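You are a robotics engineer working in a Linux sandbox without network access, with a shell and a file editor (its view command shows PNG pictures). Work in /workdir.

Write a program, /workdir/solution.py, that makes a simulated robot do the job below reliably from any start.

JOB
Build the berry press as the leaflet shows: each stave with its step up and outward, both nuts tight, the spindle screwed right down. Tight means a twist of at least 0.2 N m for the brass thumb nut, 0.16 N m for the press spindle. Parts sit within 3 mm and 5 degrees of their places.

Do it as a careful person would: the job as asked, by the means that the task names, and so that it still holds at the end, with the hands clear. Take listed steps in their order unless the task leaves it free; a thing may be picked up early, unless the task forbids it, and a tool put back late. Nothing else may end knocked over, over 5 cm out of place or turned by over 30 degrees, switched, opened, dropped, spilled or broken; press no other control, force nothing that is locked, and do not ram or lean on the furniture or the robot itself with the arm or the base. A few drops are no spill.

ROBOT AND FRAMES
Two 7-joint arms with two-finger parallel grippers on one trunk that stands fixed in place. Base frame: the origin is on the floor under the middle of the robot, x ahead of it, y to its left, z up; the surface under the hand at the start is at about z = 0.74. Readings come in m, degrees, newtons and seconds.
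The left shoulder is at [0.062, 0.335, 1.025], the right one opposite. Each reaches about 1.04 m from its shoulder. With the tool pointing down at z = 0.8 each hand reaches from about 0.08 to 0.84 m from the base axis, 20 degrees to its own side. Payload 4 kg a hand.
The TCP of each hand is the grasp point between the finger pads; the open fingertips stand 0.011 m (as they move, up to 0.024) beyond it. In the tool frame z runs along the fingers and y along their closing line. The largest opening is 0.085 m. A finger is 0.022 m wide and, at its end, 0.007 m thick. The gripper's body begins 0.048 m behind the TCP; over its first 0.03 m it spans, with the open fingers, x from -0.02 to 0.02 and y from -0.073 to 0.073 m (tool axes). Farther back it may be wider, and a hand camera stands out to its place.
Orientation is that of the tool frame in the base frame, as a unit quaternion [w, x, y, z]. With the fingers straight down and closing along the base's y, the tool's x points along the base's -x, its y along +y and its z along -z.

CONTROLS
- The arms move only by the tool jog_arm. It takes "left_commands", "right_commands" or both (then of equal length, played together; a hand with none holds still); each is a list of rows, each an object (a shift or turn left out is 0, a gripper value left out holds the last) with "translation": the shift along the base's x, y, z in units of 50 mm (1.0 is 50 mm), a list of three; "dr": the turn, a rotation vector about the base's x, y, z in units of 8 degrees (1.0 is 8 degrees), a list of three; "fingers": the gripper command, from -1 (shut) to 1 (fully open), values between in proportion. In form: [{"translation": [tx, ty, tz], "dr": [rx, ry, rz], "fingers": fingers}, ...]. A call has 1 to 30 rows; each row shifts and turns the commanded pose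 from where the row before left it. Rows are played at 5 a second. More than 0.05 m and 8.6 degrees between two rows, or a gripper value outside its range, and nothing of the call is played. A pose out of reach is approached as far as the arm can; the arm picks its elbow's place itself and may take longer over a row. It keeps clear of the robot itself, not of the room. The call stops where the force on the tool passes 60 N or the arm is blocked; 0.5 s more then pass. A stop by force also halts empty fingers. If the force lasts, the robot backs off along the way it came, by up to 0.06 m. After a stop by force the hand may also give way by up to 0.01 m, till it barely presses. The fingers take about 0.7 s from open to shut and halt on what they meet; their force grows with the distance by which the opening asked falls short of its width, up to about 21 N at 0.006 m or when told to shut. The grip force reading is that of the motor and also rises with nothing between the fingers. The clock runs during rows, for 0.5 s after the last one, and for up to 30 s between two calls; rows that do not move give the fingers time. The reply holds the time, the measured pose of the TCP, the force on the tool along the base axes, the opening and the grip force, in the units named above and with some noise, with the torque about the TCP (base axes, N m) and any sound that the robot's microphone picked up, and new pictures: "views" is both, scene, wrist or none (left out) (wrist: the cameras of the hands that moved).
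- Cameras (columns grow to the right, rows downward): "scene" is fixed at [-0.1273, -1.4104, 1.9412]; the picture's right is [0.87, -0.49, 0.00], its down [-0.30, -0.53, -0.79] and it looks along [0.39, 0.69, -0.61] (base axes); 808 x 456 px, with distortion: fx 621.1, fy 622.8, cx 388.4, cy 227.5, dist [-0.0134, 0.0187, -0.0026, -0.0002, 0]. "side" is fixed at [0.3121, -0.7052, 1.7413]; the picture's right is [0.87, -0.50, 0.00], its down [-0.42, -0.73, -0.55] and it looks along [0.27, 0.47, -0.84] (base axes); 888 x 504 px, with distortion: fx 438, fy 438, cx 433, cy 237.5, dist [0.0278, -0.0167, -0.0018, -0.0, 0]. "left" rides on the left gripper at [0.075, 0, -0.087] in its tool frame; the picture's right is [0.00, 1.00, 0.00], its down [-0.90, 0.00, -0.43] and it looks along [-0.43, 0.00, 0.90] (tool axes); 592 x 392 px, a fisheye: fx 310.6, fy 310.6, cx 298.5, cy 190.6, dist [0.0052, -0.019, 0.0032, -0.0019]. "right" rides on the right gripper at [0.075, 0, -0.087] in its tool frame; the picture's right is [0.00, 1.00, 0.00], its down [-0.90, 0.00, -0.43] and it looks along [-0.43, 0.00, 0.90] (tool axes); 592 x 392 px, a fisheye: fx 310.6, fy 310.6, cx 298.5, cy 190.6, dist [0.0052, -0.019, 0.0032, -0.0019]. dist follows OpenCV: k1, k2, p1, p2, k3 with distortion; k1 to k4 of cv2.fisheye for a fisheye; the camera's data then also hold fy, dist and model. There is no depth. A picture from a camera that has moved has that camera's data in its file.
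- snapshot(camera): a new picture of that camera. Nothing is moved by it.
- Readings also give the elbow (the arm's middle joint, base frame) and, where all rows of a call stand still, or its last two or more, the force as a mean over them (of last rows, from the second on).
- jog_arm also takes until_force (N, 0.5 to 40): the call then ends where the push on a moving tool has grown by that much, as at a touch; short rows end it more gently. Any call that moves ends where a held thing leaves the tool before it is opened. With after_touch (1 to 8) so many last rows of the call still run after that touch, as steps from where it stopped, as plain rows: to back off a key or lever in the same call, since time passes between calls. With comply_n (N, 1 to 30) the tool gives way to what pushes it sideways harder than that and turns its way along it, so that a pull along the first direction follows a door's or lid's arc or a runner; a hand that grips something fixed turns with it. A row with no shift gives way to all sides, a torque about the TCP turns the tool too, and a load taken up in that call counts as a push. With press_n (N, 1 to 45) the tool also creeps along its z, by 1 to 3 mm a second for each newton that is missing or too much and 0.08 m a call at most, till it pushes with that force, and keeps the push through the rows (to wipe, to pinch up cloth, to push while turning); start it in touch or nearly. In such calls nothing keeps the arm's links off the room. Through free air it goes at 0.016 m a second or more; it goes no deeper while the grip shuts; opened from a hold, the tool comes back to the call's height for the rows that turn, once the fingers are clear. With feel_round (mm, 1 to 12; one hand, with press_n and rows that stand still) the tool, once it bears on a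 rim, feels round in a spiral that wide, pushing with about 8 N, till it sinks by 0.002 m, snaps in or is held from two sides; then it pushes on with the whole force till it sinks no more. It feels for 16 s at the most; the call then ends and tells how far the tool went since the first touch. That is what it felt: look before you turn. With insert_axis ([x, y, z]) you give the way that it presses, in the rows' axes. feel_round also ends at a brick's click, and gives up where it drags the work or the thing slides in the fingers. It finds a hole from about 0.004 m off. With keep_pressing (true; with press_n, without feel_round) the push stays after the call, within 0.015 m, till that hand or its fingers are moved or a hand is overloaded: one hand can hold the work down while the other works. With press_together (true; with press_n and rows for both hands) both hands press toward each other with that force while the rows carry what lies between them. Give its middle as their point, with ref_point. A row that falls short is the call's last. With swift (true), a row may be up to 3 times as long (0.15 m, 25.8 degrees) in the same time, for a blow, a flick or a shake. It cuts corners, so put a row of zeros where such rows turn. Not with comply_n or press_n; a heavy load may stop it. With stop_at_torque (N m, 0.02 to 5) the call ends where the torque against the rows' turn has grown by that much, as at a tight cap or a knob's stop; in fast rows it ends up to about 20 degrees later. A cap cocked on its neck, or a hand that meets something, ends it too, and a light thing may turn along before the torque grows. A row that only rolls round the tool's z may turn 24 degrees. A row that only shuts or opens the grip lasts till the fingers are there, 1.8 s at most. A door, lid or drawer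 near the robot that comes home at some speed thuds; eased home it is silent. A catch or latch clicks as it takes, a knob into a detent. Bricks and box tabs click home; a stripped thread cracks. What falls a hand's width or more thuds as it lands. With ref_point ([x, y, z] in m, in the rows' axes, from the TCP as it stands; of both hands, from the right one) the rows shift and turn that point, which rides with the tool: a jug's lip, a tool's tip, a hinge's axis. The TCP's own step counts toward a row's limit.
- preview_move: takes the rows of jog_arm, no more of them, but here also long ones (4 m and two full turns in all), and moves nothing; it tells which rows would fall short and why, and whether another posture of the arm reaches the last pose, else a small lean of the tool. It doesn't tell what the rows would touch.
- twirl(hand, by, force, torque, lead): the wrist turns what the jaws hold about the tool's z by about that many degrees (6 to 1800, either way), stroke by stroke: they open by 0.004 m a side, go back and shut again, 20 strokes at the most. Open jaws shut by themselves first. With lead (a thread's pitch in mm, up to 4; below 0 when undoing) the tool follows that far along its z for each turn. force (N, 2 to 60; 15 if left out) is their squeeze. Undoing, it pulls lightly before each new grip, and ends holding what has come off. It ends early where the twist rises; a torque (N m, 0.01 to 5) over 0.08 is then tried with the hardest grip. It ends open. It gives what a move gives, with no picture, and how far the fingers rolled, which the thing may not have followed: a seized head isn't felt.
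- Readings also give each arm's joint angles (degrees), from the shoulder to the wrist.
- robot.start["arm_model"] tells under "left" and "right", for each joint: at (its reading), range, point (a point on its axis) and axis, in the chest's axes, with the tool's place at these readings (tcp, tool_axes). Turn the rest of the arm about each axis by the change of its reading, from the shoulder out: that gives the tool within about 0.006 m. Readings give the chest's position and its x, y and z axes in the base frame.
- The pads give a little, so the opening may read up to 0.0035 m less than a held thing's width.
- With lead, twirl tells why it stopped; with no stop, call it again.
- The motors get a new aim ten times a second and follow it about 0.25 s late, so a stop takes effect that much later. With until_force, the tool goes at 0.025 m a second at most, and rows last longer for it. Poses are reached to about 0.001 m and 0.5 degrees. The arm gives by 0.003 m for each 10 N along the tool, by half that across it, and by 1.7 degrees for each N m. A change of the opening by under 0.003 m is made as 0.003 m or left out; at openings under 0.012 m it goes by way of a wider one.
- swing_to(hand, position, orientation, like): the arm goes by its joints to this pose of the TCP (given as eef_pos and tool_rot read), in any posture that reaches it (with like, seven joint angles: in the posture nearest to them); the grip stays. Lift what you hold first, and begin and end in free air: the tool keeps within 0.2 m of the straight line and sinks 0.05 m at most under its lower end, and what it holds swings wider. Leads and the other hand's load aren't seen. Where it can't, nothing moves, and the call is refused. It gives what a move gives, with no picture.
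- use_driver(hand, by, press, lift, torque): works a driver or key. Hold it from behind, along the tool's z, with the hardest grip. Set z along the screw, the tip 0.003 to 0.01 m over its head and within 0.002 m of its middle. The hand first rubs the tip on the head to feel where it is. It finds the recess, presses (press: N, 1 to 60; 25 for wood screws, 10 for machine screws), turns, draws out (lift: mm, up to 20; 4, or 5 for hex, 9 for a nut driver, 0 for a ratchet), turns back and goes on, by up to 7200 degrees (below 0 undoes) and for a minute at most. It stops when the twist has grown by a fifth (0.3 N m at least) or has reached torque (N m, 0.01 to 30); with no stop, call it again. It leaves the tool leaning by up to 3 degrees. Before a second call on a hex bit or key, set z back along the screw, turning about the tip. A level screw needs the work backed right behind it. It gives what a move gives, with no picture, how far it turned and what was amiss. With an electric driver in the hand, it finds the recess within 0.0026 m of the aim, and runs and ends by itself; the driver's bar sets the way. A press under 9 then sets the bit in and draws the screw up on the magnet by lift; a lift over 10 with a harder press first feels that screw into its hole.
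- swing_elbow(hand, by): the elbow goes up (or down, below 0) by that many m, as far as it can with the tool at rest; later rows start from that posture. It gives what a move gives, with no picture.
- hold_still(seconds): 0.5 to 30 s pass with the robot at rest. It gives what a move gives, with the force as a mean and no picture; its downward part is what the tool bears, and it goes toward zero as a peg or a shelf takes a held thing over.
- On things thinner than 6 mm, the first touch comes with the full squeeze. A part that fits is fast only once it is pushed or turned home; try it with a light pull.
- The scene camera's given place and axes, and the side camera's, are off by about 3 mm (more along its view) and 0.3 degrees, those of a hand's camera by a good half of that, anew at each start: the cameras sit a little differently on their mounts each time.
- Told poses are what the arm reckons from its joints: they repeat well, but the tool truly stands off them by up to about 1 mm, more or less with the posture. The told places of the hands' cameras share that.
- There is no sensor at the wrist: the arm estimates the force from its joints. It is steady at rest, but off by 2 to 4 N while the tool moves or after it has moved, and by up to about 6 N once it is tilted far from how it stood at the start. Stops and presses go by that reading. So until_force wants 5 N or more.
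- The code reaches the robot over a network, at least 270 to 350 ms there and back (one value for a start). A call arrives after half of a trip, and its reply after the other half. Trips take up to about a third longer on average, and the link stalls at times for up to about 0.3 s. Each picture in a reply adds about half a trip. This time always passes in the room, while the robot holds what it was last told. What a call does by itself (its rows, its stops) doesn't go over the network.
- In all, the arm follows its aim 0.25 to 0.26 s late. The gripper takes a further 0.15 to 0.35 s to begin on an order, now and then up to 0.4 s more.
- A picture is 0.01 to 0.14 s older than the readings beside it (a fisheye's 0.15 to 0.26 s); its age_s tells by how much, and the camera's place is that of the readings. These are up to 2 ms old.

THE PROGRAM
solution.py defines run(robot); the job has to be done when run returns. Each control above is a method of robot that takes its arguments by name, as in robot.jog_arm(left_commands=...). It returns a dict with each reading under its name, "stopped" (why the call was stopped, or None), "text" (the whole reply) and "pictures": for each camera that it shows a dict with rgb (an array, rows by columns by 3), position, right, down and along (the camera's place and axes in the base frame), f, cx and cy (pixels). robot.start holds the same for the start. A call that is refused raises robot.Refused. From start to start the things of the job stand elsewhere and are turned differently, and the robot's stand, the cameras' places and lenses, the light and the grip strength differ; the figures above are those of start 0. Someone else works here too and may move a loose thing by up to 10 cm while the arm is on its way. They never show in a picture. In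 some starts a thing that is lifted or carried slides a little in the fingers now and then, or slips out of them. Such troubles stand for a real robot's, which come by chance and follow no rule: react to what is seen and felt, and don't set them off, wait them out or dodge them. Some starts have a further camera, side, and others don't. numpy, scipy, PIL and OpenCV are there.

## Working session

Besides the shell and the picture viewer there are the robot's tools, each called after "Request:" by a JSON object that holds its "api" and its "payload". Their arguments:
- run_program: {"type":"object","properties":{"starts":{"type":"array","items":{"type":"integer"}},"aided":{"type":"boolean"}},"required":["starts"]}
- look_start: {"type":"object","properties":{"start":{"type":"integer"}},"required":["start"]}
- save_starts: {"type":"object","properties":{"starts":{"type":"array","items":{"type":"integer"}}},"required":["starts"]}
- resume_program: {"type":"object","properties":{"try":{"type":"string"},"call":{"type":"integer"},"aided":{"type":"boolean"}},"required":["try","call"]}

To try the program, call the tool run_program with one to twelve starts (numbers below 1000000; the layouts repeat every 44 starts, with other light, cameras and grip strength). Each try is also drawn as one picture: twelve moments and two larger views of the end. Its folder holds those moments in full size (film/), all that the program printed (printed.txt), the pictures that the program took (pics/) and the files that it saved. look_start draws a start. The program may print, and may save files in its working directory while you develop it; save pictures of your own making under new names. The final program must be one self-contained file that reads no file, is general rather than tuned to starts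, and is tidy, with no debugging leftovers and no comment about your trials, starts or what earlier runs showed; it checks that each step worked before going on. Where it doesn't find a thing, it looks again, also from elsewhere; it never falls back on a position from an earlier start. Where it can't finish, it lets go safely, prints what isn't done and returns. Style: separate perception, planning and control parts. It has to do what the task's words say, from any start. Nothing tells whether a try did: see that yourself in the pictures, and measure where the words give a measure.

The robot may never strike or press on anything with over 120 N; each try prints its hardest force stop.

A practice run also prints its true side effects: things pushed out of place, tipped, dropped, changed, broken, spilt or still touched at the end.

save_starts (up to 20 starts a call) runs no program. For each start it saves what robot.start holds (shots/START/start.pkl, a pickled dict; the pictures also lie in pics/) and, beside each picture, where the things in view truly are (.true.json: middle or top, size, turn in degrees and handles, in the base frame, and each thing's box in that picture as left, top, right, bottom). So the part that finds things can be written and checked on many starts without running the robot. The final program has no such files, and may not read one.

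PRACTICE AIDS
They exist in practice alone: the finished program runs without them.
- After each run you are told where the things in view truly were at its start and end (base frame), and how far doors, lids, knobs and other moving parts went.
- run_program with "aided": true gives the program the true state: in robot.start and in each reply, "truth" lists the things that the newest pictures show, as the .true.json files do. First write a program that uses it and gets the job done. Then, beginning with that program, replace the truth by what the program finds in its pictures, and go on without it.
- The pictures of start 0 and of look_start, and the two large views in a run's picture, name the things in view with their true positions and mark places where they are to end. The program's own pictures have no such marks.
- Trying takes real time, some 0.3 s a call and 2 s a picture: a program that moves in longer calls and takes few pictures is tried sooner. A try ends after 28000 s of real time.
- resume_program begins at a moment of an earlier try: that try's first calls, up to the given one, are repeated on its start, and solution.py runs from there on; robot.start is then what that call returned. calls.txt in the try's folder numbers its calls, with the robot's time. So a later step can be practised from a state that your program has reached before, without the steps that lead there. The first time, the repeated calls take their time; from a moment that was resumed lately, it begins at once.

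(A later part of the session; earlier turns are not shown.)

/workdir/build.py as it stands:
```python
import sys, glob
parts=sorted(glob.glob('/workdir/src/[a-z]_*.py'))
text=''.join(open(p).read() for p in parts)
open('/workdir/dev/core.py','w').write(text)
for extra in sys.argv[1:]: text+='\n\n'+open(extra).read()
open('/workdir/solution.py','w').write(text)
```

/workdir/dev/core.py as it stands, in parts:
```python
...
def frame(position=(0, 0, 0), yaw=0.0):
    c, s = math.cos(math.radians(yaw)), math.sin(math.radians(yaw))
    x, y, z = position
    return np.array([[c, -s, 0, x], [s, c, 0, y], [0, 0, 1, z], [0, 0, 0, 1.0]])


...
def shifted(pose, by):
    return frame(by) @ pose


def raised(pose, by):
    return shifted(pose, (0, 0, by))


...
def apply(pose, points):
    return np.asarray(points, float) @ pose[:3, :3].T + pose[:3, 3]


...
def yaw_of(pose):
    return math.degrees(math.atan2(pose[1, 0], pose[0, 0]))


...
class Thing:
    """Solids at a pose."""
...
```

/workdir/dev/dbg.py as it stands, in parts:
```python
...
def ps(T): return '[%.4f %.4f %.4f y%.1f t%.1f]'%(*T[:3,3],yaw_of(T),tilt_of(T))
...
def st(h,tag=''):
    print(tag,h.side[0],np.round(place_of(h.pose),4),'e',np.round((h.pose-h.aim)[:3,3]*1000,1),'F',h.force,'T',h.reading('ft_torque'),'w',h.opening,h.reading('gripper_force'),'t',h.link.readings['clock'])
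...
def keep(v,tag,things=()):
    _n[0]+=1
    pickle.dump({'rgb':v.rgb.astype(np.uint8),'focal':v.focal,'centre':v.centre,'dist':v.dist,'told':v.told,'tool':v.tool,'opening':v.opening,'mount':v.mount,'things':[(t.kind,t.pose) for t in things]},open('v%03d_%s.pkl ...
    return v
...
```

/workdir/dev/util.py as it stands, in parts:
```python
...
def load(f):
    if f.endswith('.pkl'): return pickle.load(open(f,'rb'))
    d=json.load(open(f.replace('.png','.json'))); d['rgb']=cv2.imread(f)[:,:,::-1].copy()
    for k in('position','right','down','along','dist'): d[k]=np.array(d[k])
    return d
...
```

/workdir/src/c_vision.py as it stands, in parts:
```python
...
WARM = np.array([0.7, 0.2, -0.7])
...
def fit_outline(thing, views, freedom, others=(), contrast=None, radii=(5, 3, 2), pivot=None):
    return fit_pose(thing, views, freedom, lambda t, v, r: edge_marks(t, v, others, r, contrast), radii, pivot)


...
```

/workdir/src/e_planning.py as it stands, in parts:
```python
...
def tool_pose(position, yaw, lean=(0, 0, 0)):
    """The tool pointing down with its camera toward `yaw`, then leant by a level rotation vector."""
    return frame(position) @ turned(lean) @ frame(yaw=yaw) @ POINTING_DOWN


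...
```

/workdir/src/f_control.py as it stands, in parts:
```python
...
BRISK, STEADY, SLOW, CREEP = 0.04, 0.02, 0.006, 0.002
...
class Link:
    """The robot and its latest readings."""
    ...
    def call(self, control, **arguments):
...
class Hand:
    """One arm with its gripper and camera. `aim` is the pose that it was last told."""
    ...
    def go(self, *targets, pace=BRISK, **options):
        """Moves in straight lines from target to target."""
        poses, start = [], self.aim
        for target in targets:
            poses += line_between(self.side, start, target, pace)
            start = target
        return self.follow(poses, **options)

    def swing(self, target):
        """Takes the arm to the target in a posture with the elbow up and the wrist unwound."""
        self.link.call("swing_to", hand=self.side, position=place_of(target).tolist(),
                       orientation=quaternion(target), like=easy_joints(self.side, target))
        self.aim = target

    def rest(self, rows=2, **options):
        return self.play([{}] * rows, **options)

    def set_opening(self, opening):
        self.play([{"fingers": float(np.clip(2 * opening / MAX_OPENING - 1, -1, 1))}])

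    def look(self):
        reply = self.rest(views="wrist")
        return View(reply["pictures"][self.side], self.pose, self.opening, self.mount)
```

```bash
cd /workdir && cat src/c_vision.py src/e_planning.py src/f_control.py dev/dbg.py dev/vu.py
```

```text
# =====================================================================================
# Perception
# =====================================================================================

WARM = np.array([0.7, 0.2, -0.7])
GREEN = np.array([-0.55, 0.6, -0.55])
BRIGHT = np.array([0.58, 0.58, 0.58])


class View:
    """One picture of a hand's fisheye camera, with the hand's pose at that moment."""

    def __init__(self, picture, tool, opening, mount=np.eye(4)):
        self.rgb = np.asarray(picture["rgb"], np.float32)
        self.focal = np.array([picture["f"], picture.get("fy", picture["f"])])
        self.centre = np.array([picture["cx"], picture["cy"]])
        self.dist = np.asarray(picture["dist"], float)
        u, _, vt = np.linalg.svd(np.array([picture["right"], picture["down"], picture["along"]]).T)
        self.told = frame(picture["position"])
        self.told[:3, :3] = u @ vt
        self.tool, self.opening, self.mount = tool, opening, mount
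        self._free = None

    @property
    def pose(self):
        return self.told @ self.mount

    @property
    def eye(self):
        return place_of(self.pose)

    def _stretch(self, angle):
        square = angle * angle
        k = self.dist
        return 1 + square * (k[0] + square * (k[1] + square * (k[2] + square * k[3])))

    def project(self, points, pose=None):
        q = apply(inverse(self.pose if pose is None else pose), points)
        r = np.maximum(np.hypot(q[..., 0], q[..., 1]), 1e-12)
        angle = np.minimum(np.arctan2(r, q[..., 2]), 1.4)
        return q[..., :2] * (angle * self._stretch(angle) / r)[..., None] * self.focal + self.centre

    def rays(self, pixels):
        flat = (np.asarray(pixels, float) - self.centre) / self.focal
        r = np.maximum(np.linalg.norm(flat, axis=-1), 1e-12)
        angle = r
        for _ in range(6):
            angle = r / self._stretch(np.minimum(angle, 1.4))
        local = np.concatenate([flat * (np.sin(angle) / r)[..., None], np.cos(angle)[..., None]], axis=-1)
        return local @ self.pose[:3, :3].T

    def on_level(self, pixels, z):
        rays = self.rays(pixels)
        return self.eye + rays * ((z - self.eye[2]) / np.minimum(rays[..., 2], -1e-3))[..., None]

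    @property
    def free(self):
        """1 where the picture shows the room, 0 on the own fingers and beyond the lens."""
        if self._free is None:
            height, width = self.rgb.shape[:2]
            covered = np.ones((height, width), np.uint8)
            cv2.circle(covered, tuple(int(c) for c in self.centre), int(1.04 * self.focal[0]), 0, -1)
            for solid in gripper(self.tool, self.opening).solids[:9]:
                pixels = self.project(apply(self.tool @ solid.pose, solid.surface(0.02)))
                cv2.fillConvexPoly(covered, cv2.convexHull(np.round(pixels).astype(np.int32)), 1)
            self._free = 1 - cv2.dilate(covered, np.ones((5, 5), np.uint8)).astype(np.float32)
        return self._free

    @staticmethod
    def sample(image, pixels):
        """The image at these pixels; zero beyond its borders."""
        pixels = np.asarray(pixels, np.float32)
        count = pixels[..., 0].size
        grid = np.zeros((max(1, -(-count // 1024)) * 1024, 2), np.float32)
        grid[:count] = pixels.reshape(-1, 2)
        values = cv2.remap(image, grid.reshape(-1, 1024, 2), None, cv2.INTER_LINEAR)
        return values.reshape(-1, *image.shape[2:])[:count].reshape(pixels.shape[:-1] + image.shape[2:])

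    def shows(self, points, things=()):
        """Which of the points are in the picture and hidden by none of the things."""
        seen = self.sample(self.free, self.project(points)) > 0.99
        sight = points - self.eye
        short = 1 - 0.001 / np.linalg.norm(sight, axis=1)
        for thing in things:
            seen &= thing.entries(self.eye, sight).min(axis=0) > short
        return seen


def nudge(step):
    """A small change of pose from three shifts and a rotation vector."""
    return frame(step[:3]) @ turned(step[3:])


def visible_outline(thing, view, others):
    """Points on the thing's silhouette in this view, with their image normals pointing inward."""
    spacing = max(0.0012, 0.007 * np.linalg.norm(place_of(thing.pose) - view.eye))
    points, normals = [np.zeros((0, 3))], [np.zeros((0, 2))]
    for solid in thing.solids:
        place = thing.pose @ solid.pose
        rows = solid.outline(apply(inverse(place), view.eye), spacing) if solid.paint else []
        if not len(rows):
            continue
        point = apply(place, rows[:, 0])
        tangent, inward = rows[:, 1] @ place[:3, :3].T, rows[:, 2] @ place[:3, :3].T
        keep = view.shows(point - 0.0002 * inward, [thing, *others])
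        behind = thing.entries(view.eye, point - 0.0006 * inward - view.eye)
        for other, entry in zip(thing.solids, behind):
            if other is not solid and other.paint == solid.paint:
                keep &= ~np.isfinite(entry)
        pixel = view.project(point)
        along = unit(view.project(point + 1e-4 * tangent) - pixel)
        normal = np.stack([-along[:, 1], along[:, 0]], axis=1)
        normal *= np.where(np.sum(normal * (view.project(point + 1e-4 * inward) - pixel), axis=1) < 0, -1, 1)[:, None]
        points.append(point[keep])
        normals.append(normal[keep])
    return np.vstack(points), np.vstack(normals)


def find_edges(view, pixels, normals, radius, contrast):
    """The strongest colour step along each normal: its offset in pixels and its strength."""
    offsets = np.arange(-radius - 1.5, radius + 1.75, 0.5)
    line = pixels[:, None] + offsets[None, :, None] * normals[:, None]
    along = np.stack([normals[:, 1], -normals[:, 0]], axis=1)[:, None]
    profile = sum(view.sample(view.rgb, line + t * along) for t in (-1, 0, 1)) / 3
    change = profile[:, 4:] + profile[:, 3:-1] - profile[:, 1:-3] - profile[:, :-4]
    strength = np.linalg.norm(change, axis=2) / 2
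    if contrast is not None:
        strength *= np.clip(3 * (change @ contrast) / (2 * strength + 1e-6), 0, 1)
    free = view.sample(view.free, line) > 0.99
    strength *= free[:, 4:] & free[:, :-4]
    offsets = offsets[2:-2]
    inner = strength[:, 1:-1]
    peaks = inner * ((inner >= strength[:, :-2]) & (inner > strength[:, 2:]))
    best = np.argmax(np.sqrt(peaks) * np.exp(-0.3 * (offsets[1:-1] / radius) ** 2), axis=1)
    rows = np.arange(len(pixels))
    a, b, c = strength[rows, best], strength[rows, best + 1], strength[rows, best + 2]
    fine = np.clip(0.5 * (a - c) / np.minimum(a - 2 * b + c, -1e-6), -0.5, 0.5)
    return offsets[best + 1] + 0.5 * fine, peaks[rows, best]


def find_spots(view, points, size, radius):
    """The pixel of a dark spot of this size near each point, and how distinct it is."""
    scale = view.focal[0] * size / np.linalg.norm(points.mean(axis=0) - view.eye)
    sigma = max(0.9, 0.3 * scale)
    grey = np.log(view.rgb.mean(axis=2) + 8)
    depth = cv2.GaussianBlur(grey, (0, 0), 2.2 * sigma) - cv2.GaussianBlur(grey, (0, 0), sigma)
    span = np.arange(-radius - 1, radius + 2)
    window = np.round(view.project(points))[:, None, None] + np.stack(np.meshgrid(span, span), axis=-1)
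    values = view.sample(depth, window)
    rows = np.arange(len(points))
    i, j = np.unravel_index(values[:, 1:-1, 1:-1].reshape(len(points), -1).argmax(axis=1), (len(span) - 2,) * 2)
    i, j = i + 1, j + 1
    top = values[rows, i, j]
    fine, is_peak = [], np.ones(len(points), bool)
    for a, c in ((values[rows, i, j - 1], values[rows, i, j + 1]), (values[rows, i - 1, j], values[rows, i + 1, j])):
        fine.append(np.clip(0.5 * (a - c) / np.minimum(a - 2 * top + c, -1e-6), -0.5, 0.5))
        is_peak &= (top >= a) & (top >= c)
    return window[rows, i, j] + np.stack(fine, axis=1), top * is_peak


class Fit:
    """A fitted pose; support is the share of the expected marks that were found in their places."""

    def __init__(self, pose, support, count):
        self.pose, self.support, self.count = pose, support, count

    def good(self, support=0.5, count=12):
        return self.support >= support and self.count >= count


def edge_marks(thing, view, others, radius, contrast):
    points, normals = visible_outline(thing, view, others)
    if not len(points):
        return points, normals, normals, np.zeros(0)
    pixels = view.project(points)
    offset, strength = find_edges(view, pixels, normals, radius, contrast)
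    return points, pixels + offset[:, None] * normals, normals, np.clip((strength - 6) / 18, 0, 1)


def spot_marks(thing, view, others, radius, spots, size):
    points = apply(thing.pose, spots)
    points = points[view.shows(points + 0.0005 * thing.pose[:3, 2], [thing, *others])]
    if not len(points):
        return points, np.zeros((0, 2)), np.zeros((0, 2)), np.zeros(0)
    pixels, depth = find_spots(view, points, size, int(math.ceil(radius)))
    normals = np.repeat(np.eye(2), len(points), axis=0)
    return np.tile(points, (2, 1)), np.tile(pixels, (2, 1)), normals, np.tile(np.clip((depth - 0.015) / 0.03, 0, 1), 2)


def fit_pose(thing, views, freedom, marks, radii=(5, 3, 2), pivot=None):
    """Moves the thing till its marks lie where the pictures show them.

    `marks(thing, view, radius)` gives points, the pixels found for them, the directions in
    which these count, and weights. `freedom` is how far the thing may be expected to shift
    and turn, along and about the axes of `pivot`.
    """
    pivot = thing.pose if pivot is None else pivot
    freedom, back = np.array(freedom, float), inverse(pivot)
    free, state = np.flatnonzero(freedom), np.zeros(6)
    support, count = 0.0, 0

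    def motion(values):
        return pivot @ nudge(values * freedom) @ back

    for radius in radii:
        now = motion(state)
        found = [marks(thing.at(now @ thing.pose), view, radius) for view in views]
        weights = np.concatenate([f[3] for f in found])
        count = len(weights)
        if count < 4:
            break

        def misses(values):
            move = motion(values) @ inverse(now)
            return np.concatenate([np.sum((view.project(apply(move, points)) - pixels) * normals, axis=1)
                                   for view, (points, pixels, normals, _) in zip(views, found)])

        for scale in (0.6 * radius, 0.4 * radius, 0.25 * radius, 0.25 * radius):
            miss = misses(state)
            slopes = np.stack([(misses(state + 1e-3 * np.eye(6)[k]) - miss) / 1e-3 for k in free], axis=1)
            weighted = slopes * (weights / (1 + (miss / scale) ** 2) ** 2)[:, None]
            state[free] -= np.linalg.solve(weighted.T @ slopes + np.eye(len(free)), weighted.T @ miss + state[free])
        support = float(np.mean((np.abs(misses(state)) < 1.0) & (weights > 0.2)))
    return Fit(motion(state) @ thing.pose, support, count)


def fit_outline(thing, views, freedom, others=(), contrast=None, radii=(5, 3, 2), pivot=None):
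    return fit_pose(thing, views, freedom, lambda t, v, r: edge_marks(t, v, others, r, contrast), radii, pivot)


def fit_holes(pan, views, freedom, others=(), radii=(3, 2), pivot=None):
    return fit_pose(pan, views, freedom, lambda t, v, r: spot_marks(t, v, others, r, PAN_HOLES, 0.003), radii, pivot)


def calibrate_mount(views, pan):
    """The camera's true seat on the hand, from views of the pan's holes with the hand turned."""
    seen = []
    for view in views:
        fit = fit_holes(pan, [view], (0.004, 0.004, 0.002, 0, 0, 3), radii=(4, 3, 2))
        if fit.good(0.7, 40):
            points = apply(fit.pose, PAN_HOLES)
            shown = view.shows(points + 0.0005 * UP)
            seen.append((view, PAN_HOLES[shown], find_spots(view, points[shown], 0.003, 2)[0]))
    if len(seen) < 3:
        raise Trouble("the pan's holes were not seen well enough")
    spread = np.array([0.002, 0.002, 0.003, 0.2, 0.2, 0.2])

    def pan_pose(x):
        return pan.pose @ frame((x[6] * 0.001, x[7] * 0.001, 0), x[8])

    def misses(x):
        mount = nudge(x[:6] * spread)
        return np.concatenate([(view.project(apply(pan_pose(x), holes), view.told @ mount) - pixels).ravel()
                               for view, holes, pixels in seen] + [0.7 * x[:6]])

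    best = least_squares(misses, np.zeros(9), loss="soft_l1", f_scale=0.5).x
    return nudge(best[:6] * spread), pan_pose(best)


# =====================================================================================
# Planning
# =====================================================================================

SHOULDER = {"left": np.array([0.06, 0.33, 1.025]), "right": np.array([0.06, -0.33, 1.025])}
UPPER_ARM, FOREARM, WRIST_TO_TCP = 0.4208, 0.3143, 0.3095
POINTING_DOWN = np.diag([1.0, -1.0, -1.0, 1.0])


def tool_pose(position, yaw, lean=(0, 0, 0)):
    """The tool pointing down with its camera toward `yaw`, then leant by a level rotation vector."""
    return frame(position) @ turned(lean) @ frame(yaw=yaw) @ POINTING_DOWN


def leaning(toward, angle):
    """The lean that makes the fingers point toward this bearing."""
    return angle * heading(toward - 90)


def lean_and_yaw(pose):
    axis = np.cross(-UP, pose[:3, 2])
    lean = unit(axis) * math.degrees(math.atan2(np.linalg.norm(axis), -pose[2, 2]))
    return lean, yaw_of(turned(-lean) @ pose)


def wrist_of(pose):
    return pose[:3, 3] - WRIST_TO_TCP * pose[:3, 2]


def azimuth(side, position):
    return bearing(position - SHOULDER[side])


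def unwound_yaw(side, pose):
    """The tool's yaw, counted so that turning between two such values never meets the wrist's end."""
    middle = azimuth(side, wrist_of(pose))
    return middle + wrap(lean_and_yaw(pose)[1] - middle)


def line_between(side, start, end, pace):
    """Poses along a straight move, each within one row's limits of the one before."""
    lean_a, lean_b = lean_and_yaw(start)[0], lean_and_yaw(end)[0]
    yaw_a, yaw_b = unwound_yaw(side, start), unwound_yaw(side, end)
    if abs(wrap(yaw_b - yaw_a)) < 15:
        yaw_b = yaw_a + wrap(yaw_b - yaw_a)
    turn = abs(yaw_b - yaw_a) + np.linalg.norm(lean_b - lean_a)
    way = end[:3, 3] - start[:3, 3]
    count = max(1, math.ceil(np.linalg.norm(way) / pace - 1e-6), math.ceil(turn / 8.0))
    return [tool_pose(start[:3, 3] + t * way, yaw_a + t * (yaw_b - yaw_a), lean_a + t * (lean_b - lean_a))
            for t in np.arange(1, count + 1) / count]


def easy_joints(side, pose):
    """Joint angles for this pose with the elbow straight up, near enough to choose a posture by."""
    span = wrist_of(pose) - SHOULDER[side]
    length = min(np.linalg.norm(span), UPPER_ARM + FOREARM - 1e-6)
    rise = math.degrees(math.atan2(span[2], math.hypot(span[0], span[1])))
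    at_shoulder = math.acos(np.clip((UPPER_ARM ** 2 + length ** 2 - FOREARM ** 2) / (2 * UPPER_ARM * length), -1, 1))
    at_elbow = math.acos(np.clip((UPPER_ARM ** 2 + FOREARM ** 2 - length ** 2) / (2 * UPPER_ARM * FOREARM), -1, 1))
    shoulder, elbow = 90 - rise - math.degrees(at_shoulder), 180 - math.degrees(at_elbow)
    rest = inverse(frame(yaw=bearing(span)) @ turned((0, shoulder + elbow, 0))) @ pose @ frame(yaw=180)
    bend = math.degrees(math.acos(np.clip(rest[2, 2], -1, 1)))
    roll = bearing(rest[:3, 2])
    if abs(roll) > 110:
        roll, bend = wrap(roll + 180), -bend
    twist = yaw_of(inverse(frame(yaw=roll) @ turned((0, bend, 0))) @ rest)
    sign = 1 if side == "left" else -1
    return [-sign * bearing(span), shoulder, 0.0, elbow, sign * roll, bend, sign * twist]


def strain(side, pose):
    """0 for an easy pose, growing toward the arm's limits; 1 or more where it is out of reach."""
    joints = easy_joints(side, pose)
    length = np.linalg.norm(wrist_of(pose) - SHOULDER[side])
    return max(0.0, (length - 0.66) / 0.062, (joints[3] - 130) / 14, (abs(joints[5]) - 98) / 15,
               (abs(joints[6]) - 120) / 45, (abs(joints[0]) - 70) / 50)


# =====================================================================================
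# Control
# =====================================================================================

ROW_SHIFT, ROW_TURN, MAX_ROWS = 0.05, 8.0, 30
BRISK, STEADY, SLOW, CREEP = 0.04, 0.02, 0.006, 0.002


def quaternion(pose):
    x, y, z, w = Rotation.from_matrix(pose[:3, :3]).as_quat()
    return [float(w), float(x), float(y), float(z)]


def rows_along(start, poses):
    rows = []
    for pose in poses:
        rows.append({"translation": ((pose[:3, 3] - start[:3, 3]) / ROW_SHIFT).tolist(),
                     "dr": (rotation_between(start, pose) / ROW_TURN).tolist()})
        start = pose
    return rows


class Link:
    """The robot and its latest readings."""

    def __init__(self, robot):
        self.robot, self.readings = robot, robot.start

    def call(self, control, **arguments):
        try:
            reply = getattr(self.robot, control)(**arguments)
        except self.robot.Refused as refusal:
            raise Trouble(f"{control} was refused: {refusal}") from None
        if "left_eef_pos" in reply:
            self.readings = reply
        return reply


class Hand:
    """One arm with its gripper and camera. `aim` is the pose that it was last told."""

    def __init__(self, link, side):
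        self.link, self.side = link, side
        self.aim = self.pose
        self.mount = np.eye(4)

    def reading(self, name):
        return self.link.readings[f"{self.side}_{name}"]

    @property
    def pose(self):
        w, x, y, z = self.reading("tool_rot")
        pose = frame(self.reading("eef_pos"))
        pose[:3, :3] = Rotation.from_quat([x, y, z, w]).as_matrix()
        return pose

    @property
    def opening(self):
        return self.reading("grip_width")

    @property
    def force(self):
        return np.array(self.reading("wrist_force"))

    def play(self, rows, **options):
        return self.link.call("jog_arm", **{f"{self.side}_commands": rows}, **options)

    def follow(self, poses, **options):
        """Goes through the poses, one row each. Gives the reason if the arm stopped early."""
        for first in range(0, len(poses), MAX_ROWS):
            part = poses[first:first + MAX_ROWS]
            reply = self.play(rows_along(self.aim, part), **options)
            self.aim = self.pose if reply["stopped"] or "press_n" in options else part[-1]
            if reply["stopped"]:
                return reply["stopped"]
        return None

    def go(self, *targets, pace=BRISK, **options):
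        """Moves in straight lines from target to target."""
        poses, start = [], self.aim
        for target in targets:
            poses += line_between(self.side, start, target, pace)
            start = target
        return self.follow(poses, **options)

    def swing(self, target):
        """Takes the arm to the target in a posture with the elbow up and the wrist unwound."""
        self.link.call("swing_to", hand=self.side, position=place_of(target).tolist(),
                       orientation=quaternion(target), like=easy_joints(self.side, target))
        self.aim = target

    def rest(self, rows=2, **options):
        return self.play([{}] * rows, **options)

    def set_opening(self, opening):
        self.play([{"fingers": float(np.clip(2 * opening / MAX_OPENING - 1, -1, 1))}])

    def look(self):
        reply = self.rest(views="wrist")
        return View(reply["pictures"][self.side], self.pose, self.opening, self.mount)
import pickle
np.set_printoptions(suppress=True,linewidth=200)
def ps(T): return '[%.4f %.4f %.4f y%.1f t%.1f]'%(*T[:3,3],yaw_of(T),tilt_of(T))
def dps(A,B):
    D=inverse(A)@B; return str(np.round(D[:3,3]*1000,1))+str(np.round(rotation_between(np.eye(4),D),1))
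def st(h,tag=''):
    print(tag,h.side[0],np.round(place_of(h.pose),4),'e',np.round((h.pose-h.aim)[:3,3]*1000,1),'F',h.force,'T',h.reading('ft_torque'),'w',h.opening,h.reading('gripper_force'),'t',h.link.readings['clock'])
_n=[0]
def keep(v,tag,things=()):
    _n[0]+=1
    pickle.dump({'rgb':v.rgb.astype(np.uint8),'focal':v.focal,'centre':v.centre,'dist':v.dist,'told':v.told,'tool':v.tool,'opening':v.opening,'mount':v.mount,'things':[(t.kind,t.pose) for t in things]},open('v%03d_%s.pkl'%(_n[0],tag),'wb'))
    return v
def truth(link,name):
    return [t for t in link.readings.get('truth',[]) if name in t['name']]
import sys; sys.path.insert(0,'/workdir/dev'); sys.path.insert(0,'/workdir')
from core import *
import core, glob, pickle, json, os
from mont import mont
exec(open('/workdir/dev/dbg.py').read())
def lv(f):
    d=pickle.load(open(f,'rb'))
    if 'reading' in d:
        r=d['reading']; side=min(('left','right'),key=lambda s:np.linalg.norm(np.array(r[s+'_eef_pos'])-d['position']))
        w,x,y,z=r[side+'_tool_rot']; T=frame(r[side+'_eef_pos']); T[:3,:3]=Rotation.from_quat([x,y,z,w]).as_matrix()
        return View(d,T,r[side+'_grip_width'])
    v=View.__new__(View); v.__dict__.update(d); v.rgb=v.rgb.astype(np.float32); v._free=None
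    v.things=[Thing(k,p) for k,p in d['things'] if k in SHAPES]; v.name=f
    for k,val in getattr(View,'DEFAULTS',{}).items(): v.__dict__.setdefault(k,val)
    return v
def sv(s,side):
    r=pickle.load(open(f'/workdir/shots/{s}/start.pkl','rb'))
    w,x,y,z=r[side+'_tool_rot']; T=frame(r[side+'_eef_pos']); T[:3,:3]=Rotation.from_quat([x,y,z,w]).as_matrix()
    return View(r['pictures'][side],T,r[side+'_grip_width'])
def draw(v,things=None,s=2,box=None,mask=False,others=(),g=1.0):
    things=getattr(v,'things',[]) if things is None else things
    im=(255*(v.rgb[:,:,::-1]/255)**g).astype(np.uint8)
    im=cv2.resize(im,None,fx=s,fy=s,interpolation=cv2.INTER_CUBIC)
    if mask:
        m=cv2.resize(v.free,None,fx=s,fy=s)>0.5; e=m^cv2.erode(m.astype(np.uint8),np.ones((3,3))).astype(bool); im[e]=(255,255,0)
    for t in things:
        P,_=visible_outline(t,v,others)
        if t.kind=='pan': P=np.vstack([P,apply(t.pose,PAN_HOLES)])
        for u in (v.project(P)+0.5)*s-0.5: cv2.circle(im,(int(round(u[0]*8)),int(round(u[1]*8))),5,(255,0,255),-1,cv2.LINE_AA,3)
    if box is not None:
        if np.ndim(box[0])==1:
            c=v.project(np.array(box[0])); w=box[1]; h=box[2] if len(box)>2 else w; box=(c[0]-w,c[1]-h,c[0]+w,c[1]+h)
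        x0,y0=int(box[0]*s),int(box[1]*s); W,H=int((box[2]-box[0])*s),int((box[3]-box[1])*s); B=1500
        im=cv2.copyMakeBorder(im,B,B,B,B,0)[y0+B:y0+B+H,x0+B:x0+B+W]
    return im
def show(ims,cols=3,out='v/a.png',labels=None): mont(ims,out,cols,1.0,labels)
```

View /workdir/start0/pics/000_side.png

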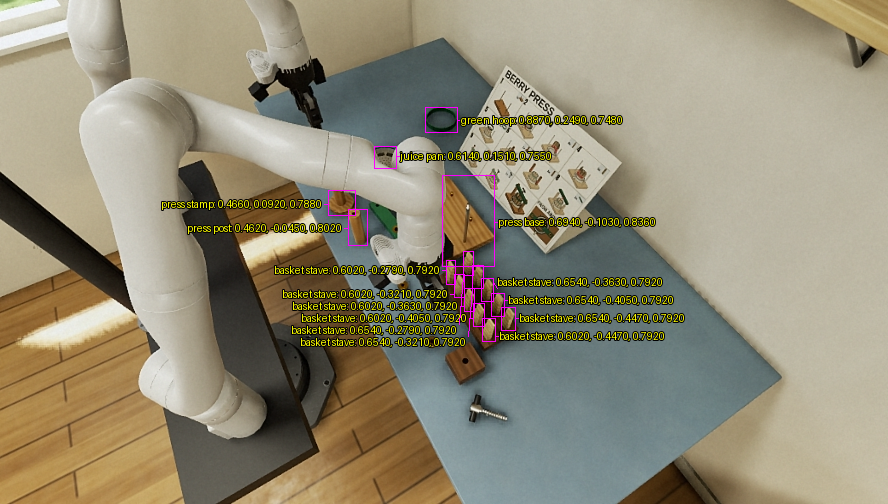

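View /workdir/runs/004_start5/pics/012_right.png

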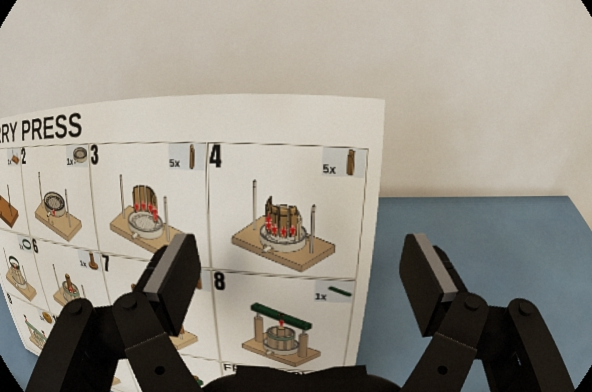

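```bash
cd /workdir && ls runs runs/005_start5 | head -80; cat shots/5/pics/000_scene.true.json | head -c 1500; cat mont.py
```

```text
runs:
003_start5
004_start5
005_start5
006_start5
007_start5
008_start5

runs/005_start5:
calls.txt
film
film.png
pics
printed.txt
solution.py
x001_pan.pkl
x002_pan.pkl
x003_pan.pkl
x004_pan.pkl
x005_hoop.pkl
x006_hoop.pkl
x007_stamp.pkl
x008_stamp.pkl
x009_post.pkl
x010_base.pkl
x011_base.pkl
x012_base.pkl
x013_beam.pkl
x014_beam.pkl
x015_rack.pkl
x016_rack.pkl
x017_rack.pkl
x018_rack.pkl
x019_small.pkl
{"time_s": 0.0, "things": [{"name": "press base", "centre": [0.576, 0.033, 0.836], "size": [0.25, 0.16, 0.192], "yaw": -92.0, "tilt": 0, "foot_top_z": [0.74, 0.932], "box": [327, 108, 458, 266]}, {"name": "juice pan", "centre": [0.543, 0.297, 0.755], "size": [0.132, 0.164, 0.03], "yaw": -95.0, "tilt": 0, "foot_top_z": [0.74, 0.77], "box": [298, 269, 404, 343]}, {"name": "basket stave", "centre": [0.564, -0.144, 0.792], "size": [0.02, 0.012, 0.095], "yaw": -96.0, "tilt": 0, "foot_top_z": [0.745, 0.84], "box": [428, 128, 439, 167]}, {"name": "basket stave", "centre": [0.559, -0.186, 0.792], "size": [0.02, 0.012, 0.095], "yaw": -96.0, "tilt": 0, "foot_top_z": [0.745, 0.84], "box": [438, 120, 447, 159]}, {"name": "basket stave", "centre": [0.555, -0.228, 0.792], "size": [0.02, 0.012, 0.095], "yaw": -96.0, "tilt": 0, "foot_top_z": [0.745, 0.84], "box": [446, 112, 455, 150]}, {"name": "basket stave", "centre": [0.55, -0.269, 0.792], "size": [0.02, 0.012, 0.095], "yaw": -96.0, "tilt": 0, "foot_top_z": [0.745, 0.84], "box": [454, 105, 463, 142]}, {"name": "basket stave", "centre": [0.546, -0.311, 0.792], "size": [0.02, 0.012, 0.095], "yaw": -96.0, "tilt": 0, "foot_top_z": [0.745, 0.84], "box": [462, 98, 470, 134]}, {"name": "basket stave", "centre":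 [0.616, -0.15, 0.792], "size": [0.02, 0.012, 0.095], "yaw": -96.0, "tilt": 0, "foot_top_z": [0.745, 0.84], "box": [405, 122, 415, 161]}, {"name": "basket stave", "centre": [0.611, -0.192, 0.792], "size": [0.02, 0.012, 0.095], "yaw": -96.0import sys, cv2, numpy as np
def mont(files, out, cols=2, scale=1.0, labels=None):
    ims=[cv2.imread(f) if isinstance(f,str) else f for f in files]
    ims=[cv2.resize(i,None,fx=scale,fy=scale,interpolation=cv2.INTER_CUBIC if scale>1 else cv2.INTER_AREA) for i in ims]
    h=max(i.shape[0] for i in ims); w=max(i.shape[1] for i in ims)
    rows=(len(ims)+cols-1)//cols
    M=np.zeros((rows*h,cols*w,3),np.uint8)
    for k,i in enumerate(ims):
        r,c=divmod(k,cols); M[r*h:r*h+i.shape[0],c*w:c*w+i.shape[1]]=i
        lab = labels[k] if labels else (files[k][-28:] if isinstance(files[k],str) else str(k))
        cv2.putText(M,lab,(c*w+3,r*h+12),0,0.4,(0,255,255),1)
    cv2.imwrite(out,M)
if __name__=='__main__':
    mont(sys.argv[4:],sys.argv[1],int(sys.argv[2]),float(sys.argv[3]))
```

```bash
cd /workdir && tail -40 runs/007_start5/printed.txt | cut -c1-220; echo; tail -30 runs/008_start5/printed.txt | cut -c1-220; python3 -c "
import pickle
r=pickle.load(open('shots/5/start.pkl','rb'))
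print([j['range'] for j in r['arm_model']['left']['joints']] if 'joints' in r['arm_model']['left'] else r['arm_model']['left'])
"
```

```text
right err [-0.7  0.6  0.4] [0.11 0.23 0.11] q [-11.3, 19.5, -15.7, 114.0, 6.8, 47.6, -8.1] F [1.8, 0.6, 1.6] t 42.4
trim [ 0.3 -0.5 -0.3] [0.23 0.23 0.23] [3.0, 0.0, 1.9] [0.05, 0.49, 0.06]
trim [0.1 0.2 0.7] [-0.11 -0.46 -0.34] [1.6, 0.6, 1.3] [-0.03, 0.28, 0.01]
trim [-0.2  0.2 -0.6] [-0.34  0.    0.23] [1.4, 0.5, 1.3] [-0.04, 0.22, 0.0]
trim [-0.1  0.   0.4] [ 0.23  0.23 -0.34] [0.7, 0.4, -0.1] [-0.01, 0.17, -0.06]
right grip -1 0.0 34.4 [0.7, 0.6, 0.0] 50.3
right err [0.3 0.7 0.6] [0. 0. 0.] q [-19.0, 19.8, -14.0, 113.3, 6.2, 47.9, 1.3] F [-0.8, 0.9, 0.3] t 52.3
right err [-0.1  0.  -0.9] [0.   0.11 0.11] q [-14.6, 35.2, -8.7, 121.0, 11.5, 24.9, -3.3] F [0.7, 0.6, 2.5] t 53.9
right err [-0.1 -0.5  0.3] [-0.   -0.11 -0.  ] q [-8.6, 34.8, -7.9, 121.6, 10.6, 24.5, -7.9] F [-0.2, 0.0, 0.8] t 56.4
clock: 56.4
left_eef_pos: [0.4505, 0.35, 1.08]
left_tool_rot: [0.0, 1.0, -0.001, -0.001]
left_wrist_force: [0.3, 0.0, -1.0]
left_ft_torque: [0.04, -0.02, -0.08]
left_grip_width: 0.0853
left_gripper_fo
right err [-0.1  0.1  0.3] [-0.    0.   -0.11] q [-14.5, 35.1, -8.6, 121.0, 11.3, 24.9, -3.1] F [2.1, 1.6, 1.4] t 57.5
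right err [-0.2  0.5  0.1] [-0.   -0.11 -0.  ] q [-18.7, 17.7, -13.5, 111.7, 5.0, 51.4, 2.5] F [2.0, 1.3, -0.1] t 59.4
right err [-0.4 -0.9 -0.6] [0.   0.11 0.  ] q [-14.4, 34.6, -13.1, 83.5, 8.1, 63.0, -0.4] F [0.7, 1.8, 0.5] t 61.8
right err [0.3 0.5 0.7] [ 0.   -0.    0.11] q [-12.6, 46.5, -10.2, 91.7, 10.6, 43.0, -2.5] F [0.9, 1.6, 1.8] t 63.4
right err [-0.3 -1.2 -0.1] [-0.11  0.   -0.11] q [-7.1, 46.2, -9.6, 92.6, 10.1, 42.2, -7.3] F [0.7, -3.5, 2.7] t 66.2
clock: 66.2
left_eef_pos: [0.4502, 0.3502, 1.08]
left_tool_rot: [0.0, 1.0, -0.001, -0.001]
left_wrist_force: [0.7, -0.9, -0.1]
left_ft_torque: [0.2, 0.12, 0.13]
left_grip_width: 0.0853
left_gripper_fo
right err [ 0.8  0.6 -0.7] [ 0.11 -0.   -0.  ] q [-12.4, 46.6, -9.9, 91.7, 10.3, 42.8, -2.4] F [1.2, 0.1, 0.8] t 68.2
right err [ 1.1 -0.2 -0.7] [0. 0. 0.] q [-14.3, 30.7, -13.5, 74.7, 6.9, 75.6, 0.6] F [-0.6, 0.0, 1.5] t 71.1
right err [-1.2  0.   0.7] [0. 0. 0.] q [-15.3, 12.6, -15.1, 91.9, 3.2, 76.2, -0.5] F [1.7, 0.8, -0.7] t 73.5
left err [-0.2  0.2  0.6] [ 0.11 -0.12  0.17] q [27.4, 32.1, -11.7, 62.5, 6.4, 85.8, -35.9] F [-1.0, -0.8, -1.0] t 76.9
left err [ 0.6 -0.7  0.5] [-0.   -0.11 -0.  ] q [28.4, 46.9, -8.7, 86.5, 8.9, 47.1, -38.6] F [-0.7, 0.6, 0.2] t 80.0
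left err [ 0.1 -0.3  3.8] [-0.11  0.   -0.  ] q [28.3, 47.0, -8.7, 86.8, 9.0, 46.6, -38.6] F [0.2, -0.5, 5.2] t 81.0
left grip -1 0.0341 41.1 [0.6, -0.3, 8.1] 83.6
STOP stopped in row 14 (left hand): the held thing left the tool; the commanded pose is now the measured one
left err [ 8.3 -0.3  7.1] [-0.15 -1.95  0.35] q [32.5, 41.5, -8.2, 99.0, 10.6, 38.4, -45.1] F [1.5, 1.4, 0.5] t 87.9
[-0.07, 0.06, 0.1]
left grip 0.2 0.0508 0.2 [2.0, 0.4, -0.7] 91.2
left err [0.  0.2 0.1] [-0.11  0.   -0.  ] q [31.0, 24.7, -10.9, 84.0, 5.9, 69.8, -41.2] F [-0.5, 1.3, -1.7] t 93.2

 still [ 0.4996 -0.0501  1.0002] e [-0.4 -0.1  0.2] [-0.01  0.16 -0.02] F [-0.2, 1.1, -0.5] T [-0.15, 0.04, 0.04] w 0.0853 0.0 t 28.9
 hold [ 0.4996 -0.0501  1.0001] e [-0.4 -0.1  0.1] [-0.01  0.16 -0.02] F [-0.2, 1.2, -0.5] T [-0.16, 0.03, 0.06] w 0.0853 0.1 t 31.7
move [ 0.4999 -0.4508  0.9506] e [-0.1 -0.8  0.6] [-0.15  0.21  0.28] F [1.4, 1.5, 1.3] T [-0.2, 0.26, 0.03] w 0.0853 0.0 t 35.1
 still [ 0.4999 -0.4504  0.9502] e [-0.1 -0.4  0.2] [-0.15  0.21 -0.08] F [1.1, 0.9, 1.0] T [-0.09, 0.15, 0.03] w 0.0853 0.0 t 36.4
 hold [ 0.4999 -0.4504  0.9502] e [-0.1 -0.4  0.2] [-0.15  0.21 -0.08] F [1.2, 0.9, 0.9] T [-0.13, 0.17, 0.04] w 0.0853 0.0 t 39.2
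[0.3, 0, 0] [ 0.4999 -0.4504  0.9502] e [-0.4 -0.4  0.2] [-0.15  0.21 -0.08] F [1.2, 0.8, 1.0] T [-0.1, 0.16, 0.03] w 0.0853 0.0 t 40.7
[0.3, 0, 0] [ 0.4999 -0.4504  0.9502] e [-0.7 -0.4  0.2] [-0.15  0.21 -0.08] F [1.2, 0.8, 1.2] T [-0.1, 0.18, 0.0] w 0.0853 0.1 t 42.1
[-0.3, 0, 0] [ 0.4999 -0.4504  0.9502] e [-0.4 -0.4  0.2] [-0.15  0.21 -0.08] F [1.3, 0.8, 1.1] T [-0.11, 0.22, -0.01] w 0.0853 0.0 t 43.5
[0, 0.3, 0] [ 0.4999 -0.4504  0.9502] e [-0.4 -0.7  0.2] [-0.15  0.21 -0.08] F [1.2, 0.9, 1.0] T [-0.12, 0.17, 0.03] w 0.0853 0.1 t 44.9
[0, 0.3, 0] [ 0.4999 -0.4504  0.9502] e [-0.4 -1.   0.2] [-0.15  0.21 -0.08] F [1.1, 0.8, 1.0] T [-0.1, 0.18, 0.03] w 0.0853 0.0 t 46.3
[0, 0, -5] [ 0.4995 -0.4503  0.9449] e [-0.8 -0.9 -0.1] [-0.04  0.23 -0.08] F [1.7, 2.2, 2.7] T [-0.32, 0.26, 0.09] w 0.0853 0.1 t 47.8
[0, 0, -5] [ 0.5    -0.4503  0.9401] e [-0.3 -0.9  0.1] [-0.04  0.23 -0.08] F [1.9, 1.8, 3.0] T [-0.24, 0.32, 0.07] w 0.0853 0.0 t 49.3
[0, 0, -10] [ 0.4998 -0.4498  0.9302] e [-0.5 -0.4  0.2] [-0.04  0.23 -0.08] F [1.6, 1.6, 2.6] T [-0.25, 0.24, 0.02] w 0.0853 0.0 t 50.8
right grip 1 0.0853 0.0 [1.0, 0.5, -0.1] 53.5
STOP stopped in row 23 (right hand): the force on the tool changed by as much as was asked; the commanded pose now lies on the row's line, as far along as the tool got
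touch [ 0.4998 -0.451   0.7509] e [0. 0. 0.] [0. 0. 0.] F [0.4, 1.0, 2.3] T [-0.14, 0.25, 0.02] w 0.0853 0.1 t 58.8
 still [ 0.4998 -0.451   0.7509] e [0. 0. 0.] [0. 0. 0.] F [0.5, 0.8, 1.9] T [-0.12, 0.27, 0.03] w 0.0853 0.2 t 60.0
right grip 0 0.0425 0.0 [0.6, 0.6, 1.0] 62.7
STOP stopped in row 17 (right hand): the force on the tool changed by as much as was asked; the commanded pose now lies on the row's line, as far along as the tool got
touch [ 0.4999 -0.4494  0.7624] e [0. 0. 0.] [0. 0. 0.] F [1.5, 0.1, 2.8] T [0.03, 0.35, 0.15] w 0.0425 0.1 t 67.0
 still [ 0.4999 -0.4494  0.7624] e [0. 0. 0.] [0. 0. 0.] F [1.4, 0.0, 2.5] T [0.01, 0.33, 0.14] w 0.0425 0.0 t 68.3
right grip -1 0.0 34.1 [1.4, 1.0, 0.1] 71.0
STOP stopped in row 16 (right hand): the force on the tool changed by as much as was asked; the commanded pose now lies on the row's line, as far along as the tool got
touch [ 0.5    -0.4502  0.7639] e [0. 0. 0.] [0. 0. 0.] F [1.0, 1.4, 2.9] T [-0.21, 0.18, 0.02] w 0.0 34.5 t 74.9
 still [ 0.5    -0.4502  0.764 ] e [0.  0.  0.1] [ 0.   -0.11 -0.  ] F [0.8, 1.4, 2.8] T [-0.21, 0.17, 0.01] w 0.0 34.1 t 76.1
stopped in row 16 (right hand): the force on the tool changed by as much as was asked; the commanded pose now lies on the row's line, as far along as the tool got
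left grip -1 0.0 23.5 [0.1, 0.5, -1.1] 81.4
STOP stopped in row 7 (left hand): the force on the tool changed by as much as was asked; the commanded pose now lies on the row's line, as far along as the tool got
base [0.5595 0.0355 0.7916] e [0. 0. 0.] [0. 0. 0.] F [-0.3, 0.4, 1.2] T [0.09, -0.29, 0.18] w 0.0 23.1 t 88.1
 still [0.5596 0.0354 0.7916] e [ 0.1 -0.1  0. ] [0. 0. 0.] F [0.1, 0.2, 0.7] T [0.09, -0.29, 0.17] w 0.0 23.5 t 89.4
{'at': [-4.65, 23.03, -28.91, 80.87, 11.06, 78.93, 155.54], 'range': [[-175.0, 175.0], [-126.0, 126.0], [-175.0, 175.0], [2.0, 145.0], [-175.0, 175.0], [-117.0, 117.0], [-175.0, 175.0]], 'point': [[0.06, 0.33, -0.1284], [0.0596, 0.3354, 0.0], [0.1411, 0.3484, 0.1936], [0.2207, 0.3493, 0.3884], [0.4046, 0.2588, 0.3496], [0.4991, 0.2156, 0.3292], [0.499, 0.2153, 0.1618]], 'axis': [[0.0, 0.0, -1.0], [-0.0811, 0.9967, 0.0], [0.3899, 0.0317, 0.9203], [0.3725, 0.9086, -0.1891], [0.8933, -0.4062, -0.1922], [0.4138, 0.9104, -0.0009], [-0.0005, -0.0008, -1.0]], 'slides': [False, False, False, False, False, False, False], 'tcp': [0.4989, 0.2152, 0.0197], 'tool_axes': [[-1.0, -0.0003, 0.0005], [-0.0003, 1.0, -0.0008], [-0.0005, -0.0008, -1.0]]}
```

```bash
cd /workdir && mkdir -p dev/h && cat > dev/h/p1.py <<'EOF'
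def tb(link):
    r=link.call('snapshot',camera='scene')
    print([(t['centre'],t['yaw'],t['tilt']) for t in r.get('truth',[]) if 'base' in t['name']])
def run(robot):
    link=Link(robot); L,R=Hand(link,'left'),Hand(link,'right')
    L.swing(tool_pose((0.45,0.35,1.05),0)); R.swing(tool_pose((0.45,-0.35,1.05),0))
    st(L);st(R)
    rod=np.array([0.5777,0.1323,0.89])
    L.set_opening(0.04)
    # closing along x (yaw -90 puts the camera to -y)
    g=tool_pose(rod,-90)
    print(L.go(raised(g,0.1),g)); st(L,'at')
    L.set_opening(0); L.rest(3); st(L,'grip')
    for k in range(4):
        print(L.go(shifted(L.aim,(-0.01,0,0)),pace=SLOW)); st(L,'drag')
    tb(link)
    L.set_opening(0.04); L.go(raised(L.aim,0.1)); st(L)
    tb(link)
    rod=np.array([0.5721,-0.0677,0.89])
    v=keep(L.look(),'base')
    base=Thing('base',frame((0.555,0.0323,0.74),186))
    L.go(tool_pose((0.5,0.1,1.05),0)); v2=keep(L.look(),'base')
    f=fit_outline(base,[v,v2],(0.02,0.02,0,0,0,8),radii=(25,12,6,3,2),contrast=WARM); print(ps(f.pose),f.support)
    base.pose=f.pose
    rods=[apply(base.pose,(0,y,0.15)) for y in (-0.1,0.1)]
    print(rods)
    yaw=yaw_of(base.pose)-180
    gl,gr=tool_pose(rods[0],yaw),tool_pose(rods[1],yaw)
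    L.go(raised(gl,0.1),gl); L.set_opening(0); L.rest(3); st(L,'grip')
    for k in range(4):
        print(L.go(raised(L.aim,0.005),pace=SLOW)); L.rest(3); st(L,'lift')
    tb(link)
    L.go(gl,pace=SLOW)
    R.set_opening(0.04)
    print(R.go(raised(gr,0.1),gr)); R.set_opening(0); R.rest(3); st(R,'grip'); st(L)
    def both(d,n):
        rows=[{'translation':list(np.array(d)/n/0.05)}]*n+[{}]*3
        r=link.call('jog_arm',left_commands=rows,right_commands=rows); L.aim=shifted(L.aim,d); R.aim=shifted(R.aim,d); print(r['stopped']); st(L); st(R)
    both((0,0,0.02),4); tb(link)
    both((-0.045,0,0),8); both((0,0,-0.02),5)
    L.set_opening(0.04); R.set_opening(0.04); both((0,0,0.12),4); tb(link)
EOF
python3 build.py dev/dbg.py dev/h/p1.py
```

```text
(no output)
```

Request:
{"api": "run_program", "payload": {"starts": [5], "aided": true}}

```text
start 5: the program ran to its end; ended at 80 s after 42 calls; force stops 0; side effects: none; picture: runs/009_start5/film.png
truly, at the start (base frame, m): press base middle [0.576, 0.033, 0.836], turned -92.0 degrees; juice pan middle [0.543, 0.297, 0.755], turned -95.0 degrees; basket stave middle [0.564, -0.144, 0.792], turned -96.0 degrees; basket stave middle [0.559, -0.186, 0.792], turned -96.0 degrees; basket stave middle [0.555, -0.228, 0.792], turned -96.0 degrees; basket stave middle [0.55, -0.269, 0.792], turned -96.0 degrees; basket stave middle [0.546, -0.311, 0.792], turned -96.0 degrees; basket stave middle [0.616, -0.15, 0.792], turned -96.0 degrees; basket stave middle [0.611, -0.192, 0.792], turned -96.0 degrees; basket stave middle [0.607, -0.233, 0.792], turned -96.0 degrees; basket stave middle [0.602, -0.275, 0.792], turned -96.0 degrees; basket stave middle [0.597, -0.317, 0.792], turned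 -96.0 degrees; green hoop middle [0.598, 0.473, 0.748], turned 63.0 degrees; press stamp middle [0.378, 0.372, 0.788], turned -66.0 degrees; press post middle [0.424, 0.212, 0.802], turned -5.0 degrees; press post middle [0.414, 0.455, 0.802], turned 87.0 degrees
truly, at the end (base frame, m): press base middle [0.51, 0.037, 0.836], turned -81.0 degrees; juice pan middle [0.543, 0.297, 0.755], turned -95.0 degrees; basket stave middle [0.564, -0.144, 0.792], turned -96.0 degrees; basket stave middle [0.559, -0.186, 0.792], turned -96.0 degrees; basket stave middle [0.555, -0.228, 0.792], turned -96.0 degrees; basket stave middle [0.55, -0.269, 0.792], turned -96.0 degrees; basket stave middle [0.546, -0.311, 0.792], turned -96.0 degrees; basket stave middle [0.616, -0.15, 0.792], turned -96.0 degrees; basket stave middle [0.611, -0.192, 0.792], turned -96.0 degrees; basket stave middle [0.607, -0.233, 0.792], turned -96.0 degrees; basket stave middle [0.602, -0.275, 0.792], turned -96.0 degrees; basket stave middle [0.597, -0.317, 0.792], turned -96.0 degrees; green hoop middle [0.598, 0.473, 0.748], turned 63.0 degrees; press stamp middle [0.378, 0.372, 0.788], turned -66.0 degrees; press post middle [0.424, 0.212, 0.802], turned -5.0 degrees; press post middle [0.414, 0.455, 0.802], turned 87.0 degrees
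.4 -1.5] T [0.05, -0.14, 0.0] w 0.0081 42.8 t 26.4
None
drag l [0.5603 0.1363 0.8905] e [2.6 4.  0.5] F [5.9 4.4 0.3] T [0.03, -0.11, 0.12] w 0.0081 42.8 t 27.7
None
drag l [0.5494 0.1361 0.8901] e [1.7 3.8 0.1] F [ 5.2  6.  -0.3] T [-0.02, 0.01, 0.03] w 0.0081 43.1 t 28.9
None
drag l [0.5392 0.1363 0.8902] e [1.5 4.  0.2] F [4.1 5.8 0.8] T [0.07, -0.09, 0.0] w 0.0081 42.6 t 30.1
[([0.555, 0.037, 0.836], -81.0, 0)]
 l [0.5372 0.1325 0.9901] e [-0.5  0.2  0.1] F [-0.8  0.1 -1.7] T [0.08, -0.24, -0.01] w 0.0403 0.1 t 34.3
[([0.555, 0.037, 0.836], -81.0, 0)]
[0.5511 0.0365 0.7400 y-171.2 t0.0] 0.4834710743801653
[array([0.53590157, 0.13534372, 0.89      ]), array([ 0.56639025, -0.06231872,  0.89      ])]
grip l [0.5355 0.1356 0.8901] e [-0.4  0.3  0.1] F [ 0.8 -1.1  0.3] T [-0.02, -0.07, 0.04] w 0.0081 42.9 t 45.8
None
lift l [0.5357 0.1352 0.8916] e [-0.2 -0.1 -3.4] F [ 0.2 -0.5 -9.2] T [-0.04, 0.11, 0.0] w 0.0081 42.6 t 48.3
None
lift l [0.5362 0.1364 0.8964] e [ 0.3  1.1 -3.6] F [  0.9   2.5 -11.2] T [0.51, 0.04, -0.04] w 0.0081 42.6 t 50.9
None
lift l [0.5357 0.1369 0.9002] e [-0.2  1.6 -4.8] F [ -0.9   1.9 -13.5] T [0.94, 0.02, -0.2] w 0.0081 42.5 t 53.4
None
lift l [0.5358 0.1366 0.9034] e [-0.1  1.3 -6.6] F [ -1.6   1.  -15.8] T [1.15, -0.03, -0.15] w 0.0084 42.9 t 55.8
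[([0.554, 0.042, 0.843], -81.0, 4)]
None
grip r [ 0.5654 -0.0607  0.8903] e [-1.   1.6  0.3] F [0.3 4.8 0.8] T [-0.27, 0.19, -0.06] w 0.0081 42.4 t 66.1
 l [0.5378 0.1372 0.8904] e [1.9 1.9 0.4] F [-0.2  5.5 -5.2] T [-0.01, -0.06, 0.03] w 0.0081 42.7 t 66.1
None
 l [0.5361 0.1356 0.9098] e [ 0.2  0.3 -0.2] F [-0.2 -0.1 -9.3] T [-0.01, -0.23, -0.1] w 0.0081 42.8 t 68.3
 r [ 0.5656 -0.062   0.9097] e [-0.8  0.3 -0.3] F [ 0.3  0.4 -7.2] T [0.0, 0.26, 0.04] w 0.0081 42.6 t 68.3
[([0.555, 0.037, 0.855], -81.0, 0)]
None
 l [0.4912 0.1357 0.9098] e [ 0.3  0.4 -0.2] F [ 1.4 -0.8 -7.8] T [-0.06, 0.07, 0.02] w 0.0081 43.0 t 71.9
 r [ 0.5211 -0.0617  0.9097] e [-0.3  0.6 -0.3] F [ 0.3  0.7 -7.4] T [0.26, 0.1, -0.06] w 0.0081 42.1 t 71.9
None
 l [0.4917 0.1356 0.8905] e [0.8 0.3 0.5] F [-0.5  1.1 -6.6] T [-0.05, -0.04, 0.07] w 0.0081 42.7 t 74.4
 r [ 0.5213 -0.0619  0.8904] e [-0.1  0.4  0.4] F [ 1.3  0.2 -4.7] T [0.02, 0.26, 0.08] w 0.0081 42.9 t 74.4
None
 l [0.4913 0.1357 1.0101] e [0.4 0.4 0.1] F [ 0.1  1.3 -1.1] T [-0.08, -0.06, -0.03] w 0.0403 0.1 t 79.5
 r [ 0.5212 -0.0623  1.0102] e [-0.2  0.   0.2] F [0.7 1.4 0.4] T [-0.18, 0.05, 0.0] w 0.0403 0.2 t 79.5
[([0.51, 0.037, 0.836], -81.0, 0)]
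```

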